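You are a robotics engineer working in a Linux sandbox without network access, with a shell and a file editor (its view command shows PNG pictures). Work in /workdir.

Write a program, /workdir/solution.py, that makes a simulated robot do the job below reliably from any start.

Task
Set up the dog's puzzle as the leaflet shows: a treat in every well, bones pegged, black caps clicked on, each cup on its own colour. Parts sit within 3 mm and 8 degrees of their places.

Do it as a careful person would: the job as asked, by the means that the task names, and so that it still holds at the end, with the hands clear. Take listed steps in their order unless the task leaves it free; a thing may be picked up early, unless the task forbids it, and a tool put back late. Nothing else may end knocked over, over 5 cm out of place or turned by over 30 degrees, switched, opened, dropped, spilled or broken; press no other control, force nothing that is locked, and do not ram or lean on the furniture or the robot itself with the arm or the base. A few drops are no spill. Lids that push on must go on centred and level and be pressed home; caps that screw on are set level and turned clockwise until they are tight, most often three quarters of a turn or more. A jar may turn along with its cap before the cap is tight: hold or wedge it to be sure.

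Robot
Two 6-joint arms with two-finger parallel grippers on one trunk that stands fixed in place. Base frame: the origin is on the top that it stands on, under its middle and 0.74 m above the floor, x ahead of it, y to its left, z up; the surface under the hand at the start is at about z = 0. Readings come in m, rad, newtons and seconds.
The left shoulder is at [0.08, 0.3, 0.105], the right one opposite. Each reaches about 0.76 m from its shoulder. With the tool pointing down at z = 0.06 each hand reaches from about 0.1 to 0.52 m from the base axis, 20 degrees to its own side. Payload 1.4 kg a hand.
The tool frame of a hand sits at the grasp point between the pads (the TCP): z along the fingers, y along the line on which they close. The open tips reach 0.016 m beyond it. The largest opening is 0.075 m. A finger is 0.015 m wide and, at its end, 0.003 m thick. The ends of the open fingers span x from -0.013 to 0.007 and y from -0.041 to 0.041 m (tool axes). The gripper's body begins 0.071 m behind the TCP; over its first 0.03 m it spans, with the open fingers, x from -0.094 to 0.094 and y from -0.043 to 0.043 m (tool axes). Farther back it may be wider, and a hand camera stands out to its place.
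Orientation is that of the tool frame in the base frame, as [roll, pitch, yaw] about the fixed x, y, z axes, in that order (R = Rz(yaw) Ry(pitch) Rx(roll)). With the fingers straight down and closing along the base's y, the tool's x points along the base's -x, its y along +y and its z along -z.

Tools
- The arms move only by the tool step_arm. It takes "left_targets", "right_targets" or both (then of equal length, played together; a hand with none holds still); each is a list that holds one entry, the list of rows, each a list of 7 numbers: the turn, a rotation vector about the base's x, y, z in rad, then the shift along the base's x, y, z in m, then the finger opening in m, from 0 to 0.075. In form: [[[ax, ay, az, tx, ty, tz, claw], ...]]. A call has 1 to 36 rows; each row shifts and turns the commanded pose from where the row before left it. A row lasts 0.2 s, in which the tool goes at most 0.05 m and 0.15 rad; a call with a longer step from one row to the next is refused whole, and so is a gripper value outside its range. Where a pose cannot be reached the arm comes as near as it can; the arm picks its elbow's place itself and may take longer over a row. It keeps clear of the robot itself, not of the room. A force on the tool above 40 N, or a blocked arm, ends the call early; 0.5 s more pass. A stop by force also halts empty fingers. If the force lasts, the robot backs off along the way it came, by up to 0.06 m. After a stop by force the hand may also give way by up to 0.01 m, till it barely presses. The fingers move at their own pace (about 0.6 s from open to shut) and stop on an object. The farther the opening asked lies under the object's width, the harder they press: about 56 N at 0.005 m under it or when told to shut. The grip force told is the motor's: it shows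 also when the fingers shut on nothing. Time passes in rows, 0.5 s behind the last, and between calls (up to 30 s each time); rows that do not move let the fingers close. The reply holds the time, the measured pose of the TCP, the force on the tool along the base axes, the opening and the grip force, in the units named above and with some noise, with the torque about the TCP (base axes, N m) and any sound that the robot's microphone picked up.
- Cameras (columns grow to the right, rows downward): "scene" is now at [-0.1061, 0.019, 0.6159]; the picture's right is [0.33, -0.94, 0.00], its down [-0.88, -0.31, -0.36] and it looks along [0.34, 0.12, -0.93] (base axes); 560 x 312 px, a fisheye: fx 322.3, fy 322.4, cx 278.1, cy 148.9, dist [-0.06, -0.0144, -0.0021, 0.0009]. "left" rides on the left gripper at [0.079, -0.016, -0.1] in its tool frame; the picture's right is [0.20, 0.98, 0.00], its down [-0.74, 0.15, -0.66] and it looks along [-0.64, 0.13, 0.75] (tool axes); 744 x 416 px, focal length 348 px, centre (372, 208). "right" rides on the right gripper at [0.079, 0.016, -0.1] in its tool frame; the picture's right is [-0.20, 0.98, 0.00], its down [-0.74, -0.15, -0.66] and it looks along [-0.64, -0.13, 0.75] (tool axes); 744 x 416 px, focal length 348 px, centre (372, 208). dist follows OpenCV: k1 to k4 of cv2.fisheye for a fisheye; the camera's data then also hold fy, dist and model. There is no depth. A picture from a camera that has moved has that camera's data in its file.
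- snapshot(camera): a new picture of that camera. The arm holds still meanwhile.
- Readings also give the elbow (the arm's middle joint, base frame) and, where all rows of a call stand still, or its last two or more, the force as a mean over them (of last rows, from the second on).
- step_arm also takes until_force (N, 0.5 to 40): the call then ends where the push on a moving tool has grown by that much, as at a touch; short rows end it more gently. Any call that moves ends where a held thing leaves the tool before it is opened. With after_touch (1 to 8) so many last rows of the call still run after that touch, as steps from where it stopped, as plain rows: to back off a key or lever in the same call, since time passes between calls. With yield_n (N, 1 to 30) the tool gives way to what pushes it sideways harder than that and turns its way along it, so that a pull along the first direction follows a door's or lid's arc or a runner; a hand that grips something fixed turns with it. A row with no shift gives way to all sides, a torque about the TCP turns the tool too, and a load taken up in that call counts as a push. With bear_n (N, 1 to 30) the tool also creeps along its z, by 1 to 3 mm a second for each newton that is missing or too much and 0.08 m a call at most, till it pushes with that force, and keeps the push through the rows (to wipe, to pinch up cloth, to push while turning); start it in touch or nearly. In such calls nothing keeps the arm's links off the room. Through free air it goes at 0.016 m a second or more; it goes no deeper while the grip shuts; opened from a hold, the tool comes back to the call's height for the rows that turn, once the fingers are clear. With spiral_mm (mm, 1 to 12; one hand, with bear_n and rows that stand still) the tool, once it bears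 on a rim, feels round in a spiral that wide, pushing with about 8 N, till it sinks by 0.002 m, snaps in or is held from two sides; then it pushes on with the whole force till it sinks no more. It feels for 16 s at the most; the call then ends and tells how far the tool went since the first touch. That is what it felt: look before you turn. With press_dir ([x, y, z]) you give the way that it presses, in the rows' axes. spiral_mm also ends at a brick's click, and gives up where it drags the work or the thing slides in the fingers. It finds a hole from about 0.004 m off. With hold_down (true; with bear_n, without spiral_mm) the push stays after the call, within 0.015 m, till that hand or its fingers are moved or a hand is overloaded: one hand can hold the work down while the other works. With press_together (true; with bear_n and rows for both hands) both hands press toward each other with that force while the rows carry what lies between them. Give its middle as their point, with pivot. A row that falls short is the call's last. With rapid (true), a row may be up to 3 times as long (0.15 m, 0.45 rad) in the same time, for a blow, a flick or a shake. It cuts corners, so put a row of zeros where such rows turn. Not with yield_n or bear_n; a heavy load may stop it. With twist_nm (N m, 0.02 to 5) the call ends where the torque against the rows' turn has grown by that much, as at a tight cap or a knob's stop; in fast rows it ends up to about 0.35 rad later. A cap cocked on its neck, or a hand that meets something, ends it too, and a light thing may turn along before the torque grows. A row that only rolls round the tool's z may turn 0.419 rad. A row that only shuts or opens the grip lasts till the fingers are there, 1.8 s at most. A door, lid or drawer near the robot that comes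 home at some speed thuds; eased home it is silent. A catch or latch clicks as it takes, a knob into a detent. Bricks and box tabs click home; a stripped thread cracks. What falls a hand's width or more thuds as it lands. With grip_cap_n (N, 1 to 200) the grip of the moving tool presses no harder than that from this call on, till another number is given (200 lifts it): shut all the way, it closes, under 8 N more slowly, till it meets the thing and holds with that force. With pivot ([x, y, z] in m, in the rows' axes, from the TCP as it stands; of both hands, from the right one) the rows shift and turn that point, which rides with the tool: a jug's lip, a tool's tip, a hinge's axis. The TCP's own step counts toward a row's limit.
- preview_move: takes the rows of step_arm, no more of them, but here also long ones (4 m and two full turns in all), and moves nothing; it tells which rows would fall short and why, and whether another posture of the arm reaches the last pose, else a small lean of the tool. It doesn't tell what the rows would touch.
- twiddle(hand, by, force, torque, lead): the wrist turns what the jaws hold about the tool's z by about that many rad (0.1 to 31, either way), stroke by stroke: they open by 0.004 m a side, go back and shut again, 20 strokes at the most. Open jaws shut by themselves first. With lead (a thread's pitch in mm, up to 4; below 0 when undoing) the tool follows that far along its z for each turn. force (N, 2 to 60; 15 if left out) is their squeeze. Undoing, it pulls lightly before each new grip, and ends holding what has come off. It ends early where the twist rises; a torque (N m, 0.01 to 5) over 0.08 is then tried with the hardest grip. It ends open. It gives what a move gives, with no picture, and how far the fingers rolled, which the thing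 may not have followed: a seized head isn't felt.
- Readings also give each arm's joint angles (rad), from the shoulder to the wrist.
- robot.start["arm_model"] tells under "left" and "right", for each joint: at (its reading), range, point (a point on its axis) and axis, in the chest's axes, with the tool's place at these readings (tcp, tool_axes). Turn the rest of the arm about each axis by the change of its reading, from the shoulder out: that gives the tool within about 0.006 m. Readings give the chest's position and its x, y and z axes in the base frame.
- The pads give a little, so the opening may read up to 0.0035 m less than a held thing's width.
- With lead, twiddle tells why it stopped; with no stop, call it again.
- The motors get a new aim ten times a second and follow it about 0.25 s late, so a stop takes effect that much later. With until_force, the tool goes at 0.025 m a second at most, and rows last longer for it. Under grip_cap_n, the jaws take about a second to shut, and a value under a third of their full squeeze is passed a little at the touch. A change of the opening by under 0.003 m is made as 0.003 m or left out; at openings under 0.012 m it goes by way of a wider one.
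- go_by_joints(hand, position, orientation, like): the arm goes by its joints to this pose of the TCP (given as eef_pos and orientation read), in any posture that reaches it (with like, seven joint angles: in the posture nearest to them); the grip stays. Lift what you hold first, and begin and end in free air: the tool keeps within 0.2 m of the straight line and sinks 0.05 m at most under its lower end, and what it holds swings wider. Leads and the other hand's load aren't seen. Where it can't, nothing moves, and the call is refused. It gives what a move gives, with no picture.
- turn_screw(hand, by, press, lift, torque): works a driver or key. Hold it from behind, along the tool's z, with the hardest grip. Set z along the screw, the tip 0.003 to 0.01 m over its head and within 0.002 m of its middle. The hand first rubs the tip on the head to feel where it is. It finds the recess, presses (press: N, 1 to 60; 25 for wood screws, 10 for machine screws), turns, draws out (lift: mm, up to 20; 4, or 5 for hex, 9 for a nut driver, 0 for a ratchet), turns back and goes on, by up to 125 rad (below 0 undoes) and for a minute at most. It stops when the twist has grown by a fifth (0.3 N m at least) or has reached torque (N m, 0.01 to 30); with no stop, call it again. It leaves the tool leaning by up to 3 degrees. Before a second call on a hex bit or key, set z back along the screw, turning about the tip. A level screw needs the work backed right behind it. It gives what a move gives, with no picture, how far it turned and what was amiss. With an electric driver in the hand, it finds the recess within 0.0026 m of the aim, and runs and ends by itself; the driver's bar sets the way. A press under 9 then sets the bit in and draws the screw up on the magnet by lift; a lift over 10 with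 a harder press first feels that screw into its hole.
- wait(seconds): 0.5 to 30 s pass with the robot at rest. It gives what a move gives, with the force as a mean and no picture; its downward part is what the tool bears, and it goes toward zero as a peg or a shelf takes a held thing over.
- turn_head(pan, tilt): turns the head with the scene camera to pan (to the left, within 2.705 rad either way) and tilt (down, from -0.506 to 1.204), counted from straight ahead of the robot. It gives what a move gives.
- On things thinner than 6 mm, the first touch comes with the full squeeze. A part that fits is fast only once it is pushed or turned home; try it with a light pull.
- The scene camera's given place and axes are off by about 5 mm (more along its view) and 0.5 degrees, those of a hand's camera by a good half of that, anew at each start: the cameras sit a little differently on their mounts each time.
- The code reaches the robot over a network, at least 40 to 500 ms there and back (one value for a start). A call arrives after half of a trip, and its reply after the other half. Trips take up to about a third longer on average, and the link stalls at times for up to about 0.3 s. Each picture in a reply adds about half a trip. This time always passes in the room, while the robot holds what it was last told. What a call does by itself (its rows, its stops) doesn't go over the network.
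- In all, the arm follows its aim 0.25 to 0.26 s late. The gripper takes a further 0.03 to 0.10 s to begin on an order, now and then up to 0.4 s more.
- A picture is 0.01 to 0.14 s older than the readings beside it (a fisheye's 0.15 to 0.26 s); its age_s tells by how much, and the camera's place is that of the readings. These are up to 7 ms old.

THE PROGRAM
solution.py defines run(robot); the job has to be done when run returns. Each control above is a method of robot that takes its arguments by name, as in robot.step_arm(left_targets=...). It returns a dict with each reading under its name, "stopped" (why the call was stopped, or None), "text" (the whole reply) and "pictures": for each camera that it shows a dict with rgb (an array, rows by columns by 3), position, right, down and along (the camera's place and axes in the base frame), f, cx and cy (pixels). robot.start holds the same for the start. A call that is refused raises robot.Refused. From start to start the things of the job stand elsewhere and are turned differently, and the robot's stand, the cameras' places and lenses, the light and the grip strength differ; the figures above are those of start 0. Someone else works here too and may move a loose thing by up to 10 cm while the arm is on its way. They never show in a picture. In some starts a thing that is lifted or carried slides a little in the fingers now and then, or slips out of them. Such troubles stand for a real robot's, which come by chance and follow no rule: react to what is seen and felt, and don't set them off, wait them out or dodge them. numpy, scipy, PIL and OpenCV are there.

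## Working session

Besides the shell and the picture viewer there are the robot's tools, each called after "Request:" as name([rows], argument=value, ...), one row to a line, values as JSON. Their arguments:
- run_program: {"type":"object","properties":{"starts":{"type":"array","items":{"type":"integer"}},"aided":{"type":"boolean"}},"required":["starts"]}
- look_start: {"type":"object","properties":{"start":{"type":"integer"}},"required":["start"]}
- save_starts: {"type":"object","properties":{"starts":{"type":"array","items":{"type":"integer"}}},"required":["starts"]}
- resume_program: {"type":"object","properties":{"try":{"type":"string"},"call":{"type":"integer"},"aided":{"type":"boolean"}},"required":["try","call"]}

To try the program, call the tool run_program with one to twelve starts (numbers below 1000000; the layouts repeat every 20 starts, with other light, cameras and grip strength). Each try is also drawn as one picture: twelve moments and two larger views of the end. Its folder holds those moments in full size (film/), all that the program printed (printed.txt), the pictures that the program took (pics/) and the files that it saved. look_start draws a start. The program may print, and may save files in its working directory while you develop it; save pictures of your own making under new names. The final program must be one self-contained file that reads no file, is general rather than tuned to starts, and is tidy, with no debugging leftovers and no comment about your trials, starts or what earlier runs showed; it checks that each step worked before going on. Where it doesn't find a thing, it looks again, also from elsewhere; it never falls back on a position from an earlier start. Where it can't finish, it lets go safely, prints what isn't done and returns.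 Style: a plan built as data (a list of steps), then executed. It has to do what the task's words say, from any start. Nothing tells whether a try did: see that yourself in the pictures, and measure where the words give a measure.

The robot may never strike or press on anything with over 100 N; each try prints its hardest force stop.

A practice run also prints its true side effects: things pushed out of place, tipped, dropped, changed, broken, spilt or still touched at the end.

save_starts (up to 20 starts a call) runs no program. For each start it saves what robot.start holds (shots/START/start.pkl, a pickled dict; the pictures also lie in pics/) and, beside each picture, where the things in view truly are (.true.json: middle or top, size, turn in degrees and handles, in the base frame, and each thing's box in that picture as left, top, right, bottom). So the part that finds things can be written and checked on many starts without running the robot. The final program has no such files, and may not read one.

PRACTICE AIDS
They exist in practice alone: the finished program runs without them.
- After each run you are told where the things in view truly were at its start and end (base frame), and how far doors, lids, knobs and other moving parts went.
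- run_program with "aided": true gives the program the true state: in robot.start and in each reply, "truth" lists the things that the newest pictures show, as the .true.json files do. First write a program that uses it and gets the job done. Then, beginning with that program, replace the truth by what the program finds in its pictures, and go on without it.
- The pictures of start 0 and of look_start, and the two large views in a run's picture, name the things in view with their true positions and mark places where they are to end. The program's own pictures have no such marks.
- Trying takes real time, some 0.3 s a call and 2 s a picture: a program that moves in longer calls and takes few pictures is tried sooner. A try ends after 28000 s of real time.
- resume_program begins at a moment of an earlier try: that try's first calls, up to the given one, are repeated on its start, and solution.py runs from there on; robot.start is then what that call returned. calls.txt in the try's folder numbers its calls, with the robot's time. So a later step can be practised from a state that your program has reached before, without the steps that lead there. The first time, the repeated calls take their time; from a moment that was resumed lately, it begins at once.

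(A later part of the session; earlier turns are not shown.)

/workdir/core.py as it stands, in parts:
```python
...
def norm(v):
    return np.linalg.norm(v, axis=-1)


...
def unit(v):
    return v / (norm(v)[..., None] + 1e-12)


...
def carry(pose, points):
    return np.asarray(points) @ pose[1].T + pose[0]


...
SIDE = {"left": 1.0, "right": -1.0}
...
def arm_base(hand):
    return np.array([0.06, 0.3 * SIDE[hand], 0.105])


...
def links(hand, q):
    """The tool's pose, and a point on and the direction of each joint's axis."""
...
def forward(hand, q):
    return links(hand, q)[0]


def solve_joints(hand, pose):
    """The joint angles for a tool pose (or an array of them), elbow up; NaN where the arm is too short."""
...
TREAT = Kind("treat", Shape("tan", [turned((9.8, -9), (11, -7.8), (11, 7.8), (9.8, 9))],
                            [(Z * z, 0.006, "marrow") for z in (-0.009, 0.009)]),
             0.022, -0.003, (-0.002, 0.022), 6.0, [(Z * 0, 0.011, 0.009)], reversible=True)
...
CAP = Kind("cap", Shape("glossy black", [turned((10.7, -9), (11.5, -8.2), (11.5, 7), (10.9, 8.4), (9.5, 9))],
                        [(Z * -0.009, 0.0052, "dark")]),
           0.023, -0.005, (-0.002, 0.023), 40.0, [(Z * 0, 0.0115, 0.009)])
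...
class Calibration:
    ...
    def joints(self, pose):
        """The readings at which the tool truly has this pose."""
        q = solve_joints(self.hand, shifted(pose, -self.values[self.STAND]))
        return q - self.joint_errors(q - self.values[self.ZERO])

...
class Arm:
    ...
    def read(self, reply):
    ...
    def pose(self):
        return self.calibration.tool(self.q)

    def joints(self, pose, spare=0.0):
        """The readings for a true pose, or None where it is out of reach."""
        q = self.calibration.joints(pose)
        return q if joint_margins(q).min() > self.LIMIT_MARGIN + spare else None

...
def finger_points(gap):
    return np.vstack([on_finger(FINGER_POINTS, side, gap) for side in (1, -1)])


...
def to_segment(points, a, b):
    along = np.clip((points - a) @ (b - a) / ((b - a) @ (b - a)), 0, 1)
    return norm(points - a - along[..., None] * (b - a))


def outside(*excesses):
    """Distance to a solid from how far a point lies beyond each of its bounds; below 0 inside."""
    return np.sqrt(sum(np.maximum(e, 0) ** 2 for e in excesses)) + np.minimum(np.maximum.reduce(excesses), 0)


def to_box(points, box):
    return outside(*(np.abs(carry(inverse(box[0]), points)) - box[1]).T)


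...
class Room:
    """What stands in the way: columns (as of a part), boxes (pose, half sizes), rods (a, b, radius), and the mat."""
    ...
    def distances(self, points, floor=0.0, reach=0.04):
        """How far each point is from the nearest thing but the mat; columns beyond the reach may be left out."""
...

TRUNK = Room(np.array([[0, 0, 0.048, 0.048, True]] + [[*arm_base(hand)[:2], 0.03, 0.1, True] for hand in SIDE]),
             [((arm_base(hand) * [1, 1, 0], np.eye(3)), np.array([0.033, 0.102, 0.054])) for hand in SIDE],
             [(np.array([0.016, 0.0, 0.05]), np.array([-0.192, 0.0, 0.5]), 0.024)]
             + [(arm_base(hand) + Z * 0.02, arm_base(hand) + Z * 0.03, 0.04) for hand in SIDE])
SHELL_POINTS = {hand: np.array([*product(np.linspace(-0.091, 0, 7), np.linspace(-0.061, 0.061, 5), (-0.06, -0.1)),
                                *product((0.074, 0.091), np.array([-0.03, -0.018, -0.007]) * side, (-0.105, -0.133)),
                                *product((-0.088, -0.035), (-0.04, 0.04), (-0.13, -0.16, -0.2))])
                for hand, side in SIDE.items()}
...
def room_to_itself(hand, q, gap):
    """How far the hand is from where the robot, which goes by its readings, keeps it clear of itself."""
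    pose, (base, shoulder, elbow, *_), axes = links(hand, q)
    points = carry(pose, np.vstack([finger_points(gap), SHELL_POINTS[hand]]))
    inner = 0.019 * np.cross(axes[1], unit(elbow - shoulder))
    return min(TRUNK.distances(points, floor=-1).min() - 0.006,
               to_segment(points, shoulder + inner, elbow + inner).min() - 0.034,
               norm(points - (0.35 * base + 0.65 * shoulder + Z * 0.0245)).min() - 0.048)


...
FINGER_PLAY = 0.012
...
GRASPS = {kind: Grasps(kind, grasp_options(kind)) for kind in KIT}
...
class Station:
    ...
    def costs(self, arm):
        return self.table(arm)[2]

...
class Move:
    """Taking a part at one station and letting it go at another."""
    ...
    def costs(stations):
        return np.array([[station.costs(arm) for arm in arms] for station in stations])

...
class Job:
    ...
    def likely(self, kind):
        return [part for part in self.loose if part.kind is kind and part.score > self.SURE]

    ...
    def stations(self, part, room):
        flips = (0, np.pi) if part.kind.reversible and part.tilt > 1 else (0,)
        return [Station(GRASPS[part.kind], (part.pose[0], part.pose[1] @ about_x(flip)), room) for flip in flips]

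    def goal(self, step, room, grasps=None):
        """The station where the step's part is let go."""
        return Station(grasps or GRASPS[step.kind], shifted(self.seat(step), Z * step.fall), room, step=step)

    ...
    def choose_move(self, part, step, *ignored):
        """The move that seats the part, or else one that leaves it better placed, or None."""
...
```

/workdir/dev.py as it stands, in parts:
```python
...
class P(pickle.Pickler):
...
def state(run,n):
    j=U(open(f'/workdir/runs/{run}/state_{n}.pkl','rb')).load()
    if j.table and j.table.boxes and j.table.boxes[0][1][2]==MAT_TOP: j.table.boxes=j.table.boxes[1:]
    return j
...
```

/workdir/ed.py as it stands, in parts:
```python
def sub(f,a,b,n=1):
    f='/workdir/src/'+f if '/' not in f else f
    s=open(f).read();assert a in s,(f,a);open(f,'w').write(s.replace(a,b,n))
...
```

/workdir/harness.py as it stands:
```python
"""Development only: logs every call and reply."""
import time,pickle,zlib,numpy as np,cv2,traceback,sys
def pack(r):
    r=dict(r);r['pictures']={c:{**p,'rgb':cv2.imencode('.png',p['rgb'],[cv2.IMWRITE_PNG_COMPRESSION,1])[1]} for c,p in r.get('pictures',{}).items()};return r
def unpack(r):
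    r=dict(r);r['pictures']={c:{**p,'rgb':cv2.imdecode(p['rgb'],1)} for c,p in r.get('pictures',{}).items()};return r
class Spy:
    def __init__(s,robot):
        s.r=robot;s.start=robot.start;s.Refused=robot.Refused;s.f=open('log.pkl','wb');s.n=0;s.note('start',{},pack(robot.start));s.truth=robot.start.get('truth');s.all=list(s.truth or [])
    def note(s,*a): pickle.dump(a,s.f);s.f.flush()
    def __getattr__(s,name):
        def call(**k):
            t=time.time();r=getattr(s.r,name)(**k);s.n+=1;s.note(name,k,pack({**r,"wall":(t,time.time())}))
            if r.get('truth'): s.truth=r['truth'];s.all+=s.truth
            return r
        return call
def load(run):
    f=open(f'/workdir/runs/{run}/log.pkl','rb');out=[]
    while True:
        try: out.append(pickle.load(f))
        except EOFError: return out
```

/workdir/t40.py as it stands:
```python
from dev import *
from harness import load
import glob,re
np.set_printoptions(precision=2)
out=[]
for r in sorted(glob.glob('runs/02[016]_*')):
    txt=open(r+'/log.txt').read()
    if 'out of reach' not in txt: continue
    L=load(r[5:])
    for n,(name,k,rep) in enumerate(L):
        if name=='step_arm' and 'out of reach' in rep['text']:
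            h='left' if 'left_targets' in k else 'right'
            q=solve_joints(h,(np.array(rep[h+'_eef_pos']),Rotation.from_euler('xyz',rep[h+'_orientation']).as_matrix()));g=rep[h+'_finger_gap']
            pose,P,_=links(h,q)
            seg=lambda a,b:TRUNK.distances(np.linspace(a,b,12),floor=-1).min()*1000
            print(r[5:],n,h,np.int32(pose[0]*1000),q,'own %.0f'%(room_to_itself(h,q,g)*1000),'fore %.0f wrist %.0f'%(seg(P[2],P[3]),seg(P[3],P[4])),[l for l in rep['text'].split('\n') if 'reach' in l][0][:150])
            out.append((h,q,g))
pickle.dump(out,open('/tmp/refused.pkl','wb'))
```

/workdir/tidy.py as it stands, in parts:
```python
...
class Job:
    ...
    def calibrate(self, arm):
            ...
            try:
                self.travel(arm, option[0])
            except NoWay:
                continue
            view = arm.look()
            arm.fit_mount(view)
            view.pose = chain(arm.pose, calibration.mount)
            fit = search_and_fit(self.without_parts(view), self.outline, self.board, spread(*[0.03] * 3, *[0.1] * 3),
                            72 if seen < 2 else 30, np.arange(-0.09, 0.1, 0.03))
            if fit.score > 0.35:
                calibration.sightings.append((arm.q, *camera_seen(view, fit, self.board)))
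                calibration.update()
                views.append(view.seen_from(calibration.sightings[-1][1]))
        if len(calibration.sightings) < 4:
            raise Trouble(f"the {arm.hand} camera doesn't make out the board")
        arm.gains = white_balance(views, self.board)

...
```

```bash
cd /workdir; python3 t40.py | cut -c1-230; sed -n 85,135p src/c_arm.py; grep -h -c "out of reach" runs/02[67]_*/printed.txt | tr '\n' ' '
```

```text
021_start34 259 left [  44 -157   39] [ 1.58  0.55  1.48  0.71  1.48 -0.11] own 11 fore 116 wrist 141 left hand out of reach, approached as far as the arm can: row 5 (row 5: the arm would meet the robot's body; short by 0.006 m an
026_start174 235 left [126 223  62] [ 0.38 -0.13  2.36  1.3   1.39  0.38] own 9 fore 166 wrist 158 left hand out of reach, approached as far as the arm can: row 18 (row 18: the arm would meet the robot's body; short by 0.003 m and
026_start174 258 right [119 191  68] [1.35 0.79 0.96 1.18 1.5  1.18] own 12 fore 176 wrist 158 right hand out of reach, approached as far as the arm can: row 11 (row 11: the arm would meet the robot's body; short by 0.003 m and 0.
026_start174 274 left [115 221  32] [ 0.3  -0.02  2.47  1.17  1.32  0.42] own 2 fore 157 wrist 145 left hand out of reach, approached as far as the arm can: row 3 (row 3: the arm would meet the robot's body; short by 0.004 m and 0
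026_start174 275 left [115 222  33] [ 0.3  -0.02  2.47  1.18  1.32  0.42] own 1 fore 157 wrist 145 left hand out of reach, approached as far as the arm can: row 1 (row 1: the arm would meet the robot's body; short by 0.007 m and 0
026_start174 362 left [  43 -156   35] [1.6  0.64 1.32 0.87 1.56 0.1 ] own 10 fore 113 wrist 128 left hand out of reach, approached as far as the arm can: row 5 (row 5: the arm would meet the robot's body; short by 0.005 m and 0.0
026_start174 375 left [  46 -154   37] [ 1.56  0.49  1.59  0.61  1.38 -0.34] own 11 fore 120 wrist 135 left hand out of reach, approached as far as the arm can: row 2 (row 2: the arm would meet the robot's body; short by 0.007 m a
026_start174 384 left [  31 -152   72] [ 1.84  0.67  1.22  1.19  1.87 -1.46] own 10 fore 46 wrist 100 left hand out of reach, approached as far as the arm can: row 28 (row 28: the arm would meet the robot's body; short by 0.003 m 

    def read(self, reply):
        axes = Rotation.from_euler("xyz", reply[f"{self.hand}_orientation"]).as_matrix()
        q = solve_joints(self.hand, (np.array(reply[f"{self.hand}_eef_pos"]), axes))
        self.q = np.delete(reply[f"{self.hand}_joint angles"], 2) if np.isnan(q).any() else q
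        self.gap = reply[f"{self.hand}_finger_gap"]
        self.force = np.array(reply[f"{self.hand}_force"])  #D
        self.heard += str(reply.get("heard", ""))
        self.reply = reply

    @property
    def pose(self):
        return self.calibration.tool(self.q)

    def joints(self, pose, spare=0.0):
        """The readings for a true pose, or None where it is out of reach."""
        q = self.calibration.joints(pose)
        return q if joint_margins(q).min() > self.LIMIT_MARGIN + spare else None

    def play(self, rows, **options):
        """Plays rows of a shift and a turn each."""
        for first in range(0, len(rows), 36):
            call = [[float(v) for v in (*row[3:], *row[:3], self.opening)] for row in rows[first:first + 36]]
            self.read(self.robot.step_arm(**{f"{self.hand}_targets": [call]}, **options))
            if self.reply["stopped"] or "out of reach" in self.reply["text"]:
                self.adrift = True
                self.refused += [self.q] * ("out of reach" in self.reply["text"])
                raise Trouble(f"the {self.hand} arm stopped: {self.reply['stopped'] or 'out of reach'}")

    def send(self, aims):
        """Plays joint aims, one a row."""
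        poses = [forward(self.hand, q) for q in [self.aim, *aims]]
        rows = []
        for a, b in zip(poses, poses[1:]):
            step = difference(b, a)
            pieces = int(np.ceil(max(norm(step[:3]) / 0.048, norm(step[3:]) / 0.145, 1e-9)))
            rows += [step / pieces] * pieces
        self.play(rows)
        self.aim = np.array(aims[-1])

    def follow(self, path):
        """Goes through joint readings, one a row, and leaves each aim where friction holds the joint best."""
        start, aim, at, aims = self.q, self.aim, self.q, []
        sense, travel = np.zeros(6), np.zeros(6)
        needed = np.ptp([start, *path], axis=0) > 0.0015
        for q in path:
            moves = needed & (np.abs(q - at) > 0.0008)
            new_sense = np.where(moves, np.sign(q - at), sense)
            travel = np.where(new_sense == sense, travel, 0) + moves * np.abs(q - at)
            sense = new_sense
            lead = np.where(sense > 0, self.lead[1], self.lead[0])
0 0 0 0 0 0 0 6 0 0 0 0 0 0 0 0 0 0 0 0 6 0 0 0 
```

```bash
cd /workdir; cat > t46.py <<'EOF'
from dev import *
from harness import load
import glob
def parts(h,q,g):
    pose,(base,shoulder,elbow,*_),axes=links(h,q);L=np.vstack([finger_points(g),SHELL_POINTS[h]]);P=carry(pose,L);out={}
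    for n,c in zip(('trunk','lcol','rcol'),TRUNK.columns): out[n]=outside(np.hypot(P[:,0]-c[0],P[:,1]-c[1])-c[2],P[:,2]-c[3])-.006
    for n,b in zip(('lfoot','rfoot'),TRUNK.boxes): out[n]=to_box(P,b)-.006
    for n,(a,b,r) in zip(('pole','lrod','rrod'),TRUNK.rods): out[n]=to_segment(P,a,b)-r-.006
    inner=0.019*np.cross(axes[1],unit(elbow-shoulder));out['upper']=to_segment(P,shoulder+inner,elbow+inner)-.034
    out['ball']=norm(P-(0.35*base+0.65*shoulder+Z*0.0245))-.048
    return sorted((v.min()*1000,n,np.int32(L[v.argmin()]*1000).tolist(),np.int32(P[v.argmin()]*1000).tolist()) for n,v in out.items())
for h,q,g in pickle.load(open('/tmp/refused.pkl','rb')):
    print(h,*['%s %.0f %s %s |'%(n,d,l,p) for d,n,l,p in parts(h,q,g)[:3]])
print('passed:')
rows=[]
for r in sorted(glob.glob('runs/02[016]_*')):
    for n,(name,k,rep) in enumerate(load(r[5:])):
        if name=='step_arm' and 'out of reach' not in rep['text']:
            h='left' if 'left_targets' in k else 'right'
            q=solve_joints(h,(np.array(rep[h+'_eef_pos']),Rotation.from_euler('xyz',rep[h+'_orientation']).as_matrix()))
            if np.isnan(q).any() or rep[h+'_eef_pos'][0]>.22: continue
            d,nm,l,p=parts(h,q,rep[h+'_finger_gap'])[0]
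            if d<14: rows.append((h,nm,round(d),r[5:],n,l,p))
seen=set()
for x in sorted(rows):
    if (x[0],x[1],x[3]) not in seen: seen.add((x[0],x[1],x[3]));print(*x)
EOF
python3 t46.py
```

```text
left rfoot 11 [-24, 24, -7] [65, -181, 54] | pole 19 [91, -30, -105] [35, -29, 99] | rrod 33 [-91, 30, -60] [68, -221, 129] |
left upper 9 [6, 41, -34] [132, 266, 96] | lfoot 14 [5, 28, 16] [113, 251, 49] | ball 25 [6, 47, -49] [138, 272, 110] |
right lfoot 12 [5, 22, 16] [110, 215, 56] | lrod 35 [0, 61, -60] [110, 237, 140] | lcol 58 [0, 61, -60] [110, 237, 140] |
left lfoot 2 [5, 13, 16] [100, 232, 21] | upper 9 [0, 61, -60] [134, 288, 83] | ball 29 [0, 61, -60] [134, 288, 83] |
left lfoot 1 [5, 13, 16] [99, 232, 21] | upper 8 [0, 61, -60] [133, 288, 84] | ball 29 [0, 61, -60] [133, 288, 84] |
left rfoot 10 [-30, -18, -14] [27, -182, 59] | pole 14 [91, -30, -133] [8, -32, 136] | rrod 29 [-91, 0, -60] [50, -225, 120] |
left rfoot 11 [-24, 24, -7] [62, -180, 54] | rrod 32 [-91, 61, -60] [84, -226, 132] | pole 36 [91, -30, -105] [67, -23, 87] |
left rfoot 10 [-1, 28, 16] [30, -183, 59] | pole 43 [-60, -61, -100] [-43, -71, 144] | trunk 62 [-75, -61, -60] [-47, -75, 101] |
passed:
left lfoot 2 026_start174 269 [5, 20, 16] [100, 240, 10]
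left lfoot 3 021_start34 112 [5, 20, 16] [101, 239, 10]
left pole 14 026_start174 359 [91, -30, -105] [6, -31, 143]
left rfoot 6 026_start174 392 [5, 28, 16] [30, -185, 53]
left rfoot 11 021_start34 273 [-24, 24, -7] [63, -180, 54]
left upper 0 026_start174 236 [6, 32, -12] [116, 258, 107]
left upper 12 020_start13 145 [-91, 61, -100] [123, 278, 78]
right lfoot 8 026_start176 153 [-34, -10, -20] [105, 195, 58]
right upper 8 021_start21 273 [91, 7, -105] [145, -283, 211]
right upper 10 020_start1 334 [6, -30, -27] [138, -317, 111]
```

```bash
cd /workdir; python3 - <<'EOF'
from ed import *
sub('e_room.py','''TRUNK = Room(np.array([[0, 0, 0.048, 0.048, True]] + [[*arm_base(hand)[:2], 0.03, 0.1, True] for hand in SIDE]),
             [((arm_base(hand) * [1, 1, 0], np.eye(3)), np.array([0.033, 0.102, 0.054])) for hand in SIDE],
''','''FEET = {hand: ((arm_base(hand) * [1, 1, 0], np.eye(3)), np.array([0.033, 0.102, 0.054])) for hand in SIDE}
TRUNK = Room(np.array([[0, 0, 0.048, 0.048, True]] + [[*arm_base(hand)[:2], 0.03, 0.1, True] for hand in SIDE]),
             list(FEET.values()),
''')
sub('e_room.py','''    return min(TRUNK.distances(points, floor=-1).min() - 0.006,
''','''    return min(TRUNK.distances(points, floor=-1).min() - 0.006,
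               *(to_box(points, foot).min() - 0.016 for owner, foot in FEET.items() if owner != hand),
''')
EOF
grep -n "FEET\b" src/*.py; ./build.sh; cat > t47.py <<'EOF'
"""t47.py core runs: the first move for each loose part near the robot, from the first saved state"""
import sys,importlib.util,glob
spec=importlib.util.spec_from_file_location('core',sys.argv[1]);m=importlib.util.module_from_spec(spec);sys.modules['core']=m;spec.loader.exec_module(m)
from dev import *
m.log=lambda *a:None
for r in sorted(sum([glob.glob('runs/'+g) for g in sys.argv[2:]],[])):
    r=r[5:];st=sorted(int(f.split('_')[-1][:-4]) for f in glob.glob(f'runs/{r}/state_*.pkl'))
    for n,kind in ((st[0],TREAT),(st[min(10,len(st)-1)],CAP)):
        job=state(r,n)
        for a in job.arms: a.refused=[]
        step=[s for s in job.plan if s.kind is kind and not s.done]
        for p in job.likely(kind) if step else []:
            if p.pose[0][0]>.14: continue
            mv=job.choose_move(p,step[0])
            if mv is None: print(r,kind.name,np.int32(p.pose[0]*1000),'NONE');continue
            q=mv.arm.joints(mv.take);P=carry(forward(mv.arm.hand,q),np.vstack([finger_points(mv.width+FINGER_PLAY),SHELL_POINTS[mv.arm.hand]]))
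            o=[b for b in TRUNK.boxes if b[0][0][1]*SIDE[mv.arm.hand]<0][0]
            print(r,kind.name,np.int32(p.pose[0]*1000),mv.arm.hand,'cost %.1f'%mv.cost,'direct' if mv.goal.step else 'stop','other foot %.0f'%(to_box(P,o).min()*1000),flush=True)
EOF
python3 t47.py /tmp/core_run27.py '026_*' > /tmp/a.txt & python3 t47.py core.py '026_*' > /tmp/b.txt; wait; diff /tmp/a.txt /tmp/b.txt; echo; cat /tmp/b.txt
```

```text
src/e_room.py:71:FEET = {hand: ((arm_base(hand) * [1, 1, 0], np.eye(3)), np.array([0.033, 0.102, 0.054])) for hand in SIDE}
src/e_room.py:73:             list(FEET.values()),
src/e_room.py:94:               *(to_box(points, foot).min() - 0.016 for owner, foot in FEET.items() if owner != hand),
6c6
< 026_start143 treat [121 168   8] right cost 0.5 direct other foot 25
---
> 026_start143 treat [121 168   8] right cost 1.1 direct other foot 32
8,9c8,9
< 026_start147 treat [113 114   9] right cost 0.0 direct other foot 40
< 026_start160 treat [115 136   9] right cost 0.0 direct other foot 30
---
> 026_start147 treat [113 114   9] right cost 0.0 direct other foot 41
> 026_start160 treat [115 136   9] right cost 0.1 direct other foot 40
13c13
< 026_start174 treat [134 160  18] right cost 0.1 direct other foot 32
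---
> 026_start174 treat [134 160  18] left cost 0.1 direct other foot 299
15c15
< 026_start174 cap [  48 -154    9] left cost 1.9 direct other foot 17
---
> 026_start174 cap [  48 -154    9] right cost 3.7 direct other foot 235
17c17
< 026_start176 treat [111 183   9] right cost 1.4 direct other foot 21
---
> 026_start176 treat [111 183   9] left cost 0.7 stop other foot 286

026_start115 treat [  34 -114    9] right cost 0.1 direct other foot 229
026_start115 treat [  1 360   9] NONE
026_start115 cap [  87 -537    9] right cost 0.0 direct other foot 649
026_start115 cap [  72 -460    9] right cost 0.0 direct other foot 587
026_start139 treat [97 42  9] right cost 0.0 direct other foot 62
026_start143 treat [121 168   8] right cost 1.1 direct other foot 32
026_start143 cap [ 115 -169    9] right cost -0.0 direct other foot 299
026_start147 treat [113 114   9] right cost 0.0 direct other foot 41
026_start160 treat [115 136   9] right cost 0.1 direct other foot 40
026_start166 treat [106 443   9] left cost 0.0 direct other foot 571
026_start166 cap [113 101   9] left cost 0.0 direct other foot 190
026_start166 cap [79 46  9] left cost 1.1 direct other foot 197
026_start174 treat [134 160  18] left cost 0.1 direct other foot 299
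026_start174 treat [117 226   9] left cost 6.5 direct other foot 368
026_start174 cap [  48 -154    9] right cost 3.7 direct other foot 235
026_start176 treat [64 97  9] right cost 0.0 direct other foot 47
026_start176 treat [111 183   9] left cost 0.7 stop other foot 286
026_start176 cap [ 131 -171    9] right cost 1.1 direct other foot 287
026_start201 treat [121 112   9] right cost 0.0 direct other foot 42
026_start201 cap [ 128 -299    9] NONE
026_start210 cap [  83 -450    9] right cost 0.3 direct other foot 558
026_start213 treat [  66 -124    9] right cost 0.0 direct other foot 214
026_start213 cap [  38 -515    9] right cost -0.7 direct other foot 625
026_start213 cap [  22 -444    9] right cost -0.2 direct other foot 581
```

```bash
cd /workdir; sed -i 's/^for h,q,g in pickle/if __name__!="__main__": raise ImportError\nfor h,q,g in pickle/' t46.py; cat > t48.py <<'EOF'
from dev import *
exec(open('t46.py').read().split('if __name__')[0])
r='026_start174';st=sorted(int(f.split('_')[-1][:-4]) for f in glob.glob(f'runs/{r}/state_*.pkl'));job=state(r,st[10]);arms=job.arms
for a in arms: a.refused=[]
step=[s for s in job.plan if s.kind is CAP and not s.done][0];p=[p for p in job.likely(CAP) if p.pose[0][0]<.14][0]
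for a in arms:
    room=job.room(p);src=job.stations(p,room)[0];goal=job.goal(step,room);R=[]
    for g in range(len(GRASPS[CAP].widths)):
        mv=Move(a,g,src,goal)
        if mv.take is not None: R.append((src.costs(a)[g]+GRASPS[CAP].costs[g],mv.cost,g,mv))
    for c,t,g,mv in sorted(R,key=lambda x:x[0])[:4]:
        q=a.joints(mv.take);print(a.hand,g,'%.1f %.1f'%(c,t),q,*['%s %.0f |'%(n,d) for d,n,l,_ in parts(a.hand,q,mv.width+FINGER_PLAY)[:3]])
EOF
python3 t48.py
```

```text
left 41 4.7 inf [ 1.6  0.4  1.8  0.4  1.4 -0.2] pole 8 | rfoot 16 | trunk 17 |
left 43 5.8 inf [ 1.5  0.4  1.9  0.2  1.2 -0.4] rfoot 15 | trunk 31 | pole 39 |
left 42 6.5 inf [ 1.5  0.4  1.8  0.3  1.2 -0.4] rfoot 14 | trunk 32 | pole 40 |
left 44 7.3 inf [ 1.5  0.3  2.   0.1  1.1 -0.4] rfoot 15 | trunk 30 | pole 35 |
right 33 2.1 inf [ 1.5 -0.1  2.4  1.1  1.5  0.2] upper 10 | rfoot 11 | trunk 14 |
right 32 2.8 3.7 [1.4 0.  2.3 1.1 1.5 0.3] rfoot 7 | trunk 21 | pole 32 |
right 34 3.3 inf [ 1.4 -0.2  2.4  1.   1.5  0.4] rfoot 6 | ball 27 | upper 29 |
right 31 3.5 4.3 [1.4 0.1 2.3 1.2 1.5 0.3] rfoot 7 | trunk 19 | pole 31 |
```

```bash
cd /workdir; grep -n "truth" src/*.py | grep -v "#D"; python3 - <<'EOF'
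from ed import *
import re
s=open('src/b_vision.py').read();s=re.sub(r'\btruth\b','known',s);open('src/b_vision.py','w').write(s)
sub('g_job.py','''                            72 if seen < 2 else 30''','''                                 72 if seen < 2 else 30''')
EOF
grep -n "def camera_seen" -A10 src/b_vision.py; ./build.sh; python3 final.py; diff /tmp/tidy_run27.py tidy.py; awk 'length>120' tidy.py | wc -l; python3 -m pyflakes tidy.py 2>&1 | head; python3 -c "import tidy; print('imports')"
```

```text
src/b_vision.py:250:def camera_seen(view, fit, truth):
src/b_vision.py:252:    camera = chain(truth, chain(inverse(fit.pose), view.pose))
src/b_vision.py:254:    lever[:3, 3:] = np.cross(np.eye(3), camera[0] - truth[0]).T
250:def camera_seen(view, fit, known):
251-    """The camera's true pose and its covariance, from the fit of a thing whose pose is known."""
252-    camera = chain(known, chain(inverse(fit.pose), view.pose))
253-    lever = np.eye(6)
254-    lever[:3, 3:] = np.cross(np.eye(3), camera[0] - known[0]).T
255-    return camera, lever @ np.linalg.inv(fit.information + np.eye(6)) @ lever.T
256-
257-
258-def search_shifts(view, outline, pose, span, stride=2.0):
259-    """Scores the outline at shifts within span pixels; gives the shifts and their scores."""
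260-    _, pixels, normals, colours = cast(view, outline, pose)
once: ['__call__']
colours []
2436 lines; over 120: 0 over 130: 0
[]
232a233,237
> def glare(brightness):
>     """How far a colour's strongest channel is into its limit, from 0 to 1."""
>     return np.clip((brightness - 0.92) / 0.08, 0, 1)
> 
> 
234c239,242
<     """How well colours match a named colour (or an array of colour numbers), from 0 to 1."""
---
>     """How well colours match a named colour (or an array of colour numbers), from 0 to 1.
> 
>     Glare makes a colour paler, and moves its hue toward the nearest of yellow, cyan and magenta.
>     """
238,239c246,248
<     inside = np.minimum.reduce([(width - np.abs((h - hue + 180) % 360 - 180)) / 6, (s - s_low) / 0.1,
<                                 (s_high - s) / 0.1, (v - v_low) / 0.1, (v_high - v) / 0.1])
---
>     drift, paling = 6 * glare(v) * np.sign(60 - hue % 120), 0.15 * glare(v)
>     inside = np.minimum.reduce([(width + np.abs(drift) - np.abs((h - hue - drift + 180) % 360 - 180)) / 6,
>                                 (s + paling - s_low) / 0.1, (s_high - s) / 0.1, (v - v_low) / 0.1, (v_high - v) / 0.1])
290c299
<         """A copy with the colour channels scaled."""
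---
>         """A copy with the colour channels scaled, but for those at their limit."""
292c301
<         other.rgb = self.rgb * np.float32(gains)
---
>         other.rgb = self.rgb * (np.float32(gains) + glare(self.rgb / 255) * (1 - np.float32(gains)))
434c443
< def camera_seen(view, fit, truth):
---
> def camera_seen(view, fit, known):
436c445
<     camera = chain(truth, chain(inverse(fit.pose), view.pose))
---
>     camera = chain(known, chain(inverse(fit.pose), view.pose))
438c447
<     lever[:3, 3:] = np.cross(np.eye(3), camera[0] - truth[0]).T
---
>     lever[:3, 3:] = np.cross(np.eye(3), camera[0] - known[0]).T
938a948
> SPOT_HEIGHT = 0.024     # of the plane on which parts are looked for
946,949c956,959
< def map_cell(point):
<     """The row and the column of a point."""
<     cell = np.round(([MAP_X[0], MAP_Y[0]] - point[:2]) / CELL).astype(int)
<     return tuple(np.clip(cell, 0, np.array(MAP.shape[:2]) - 1))
---
> def map_cell(points):
>     """The rows and the columns of points."""
>     cells = np.round(([MAP_X[0], MAP_Y[0]] - points[..., :2]) / CELL).astype(int)
>     return tuple(np.moveaxis(np.clip(cells, 0, np.array(MAP.shape[:2]) - 1), -1, 0))
1164c1174
<     rgb, seen = from_above(view, 0.024)
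---
>     rgb, seen = from_above(view, SPOT_HEIGHT)
1178c1188
<             yield kind, map_point(column, row, 0.024), np.tanh(score[row, column])
---
>             yield kind, map_point(column, row, SPOT_HEIGHT), np.tanh(score[row, column])
1200c1210
<     rgb, seen = from_above(view, 0.024)
---
>     rgb, seen = from_above(view, SPOT_HEIGHT)
1233c1243,1245
<     found += spot_large_parts(view, allowed & ~table.clutter, table.mat,
---
>     eye = view.pose[0]
>     behind = eye + (MAP + Z * SPOT_HEIGHT - eye) * (eye[2] - MAT_TOP / 2) / (eye[2] - SPOT_HEIGHT)
>     found += spot_large_parts(view, allowed & ~table.clutter & ~table.clutter[map_cell(behind)], table.mat,
1465a1478
> FEET = {hand: ((arm_base(hand) * [1, 1, 0], np.eye(3)), np.array([0.033, 0.102, 0.054])) for hand in SIDE}
1467c1480
<              [((arm_base(hand) * [1, 1, 0], np.eye(3)), np.array([0.033, 0.102, 0.054])) for hand in SIDE],
---
>              list(FEET.values()),
1487a1501
>                *(to_box(points, foot).min() - 0.016 for owner, foot in FEET.items() if owner != hand),
2011c2025
<                             72 if seen < 2 else 30, np.arange(-0.09, 0.1, 0.03))
---
>                                  72 if seen < 2 else 30, np.arange(-0.09, 0.1, 0.03))
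0
python3.13: No module named pyflakes
imports
```

```bash
cd /workdir; cp tidy.py solution.py; cp tidy.py /tmp/tidy_run28.py; rm -rf /tmp/src_run28; cp -r src /tmp/src_run28; df -h /workdir | tail -1
```

```text
/dev/vda        252G   13G   69G  16% /
```

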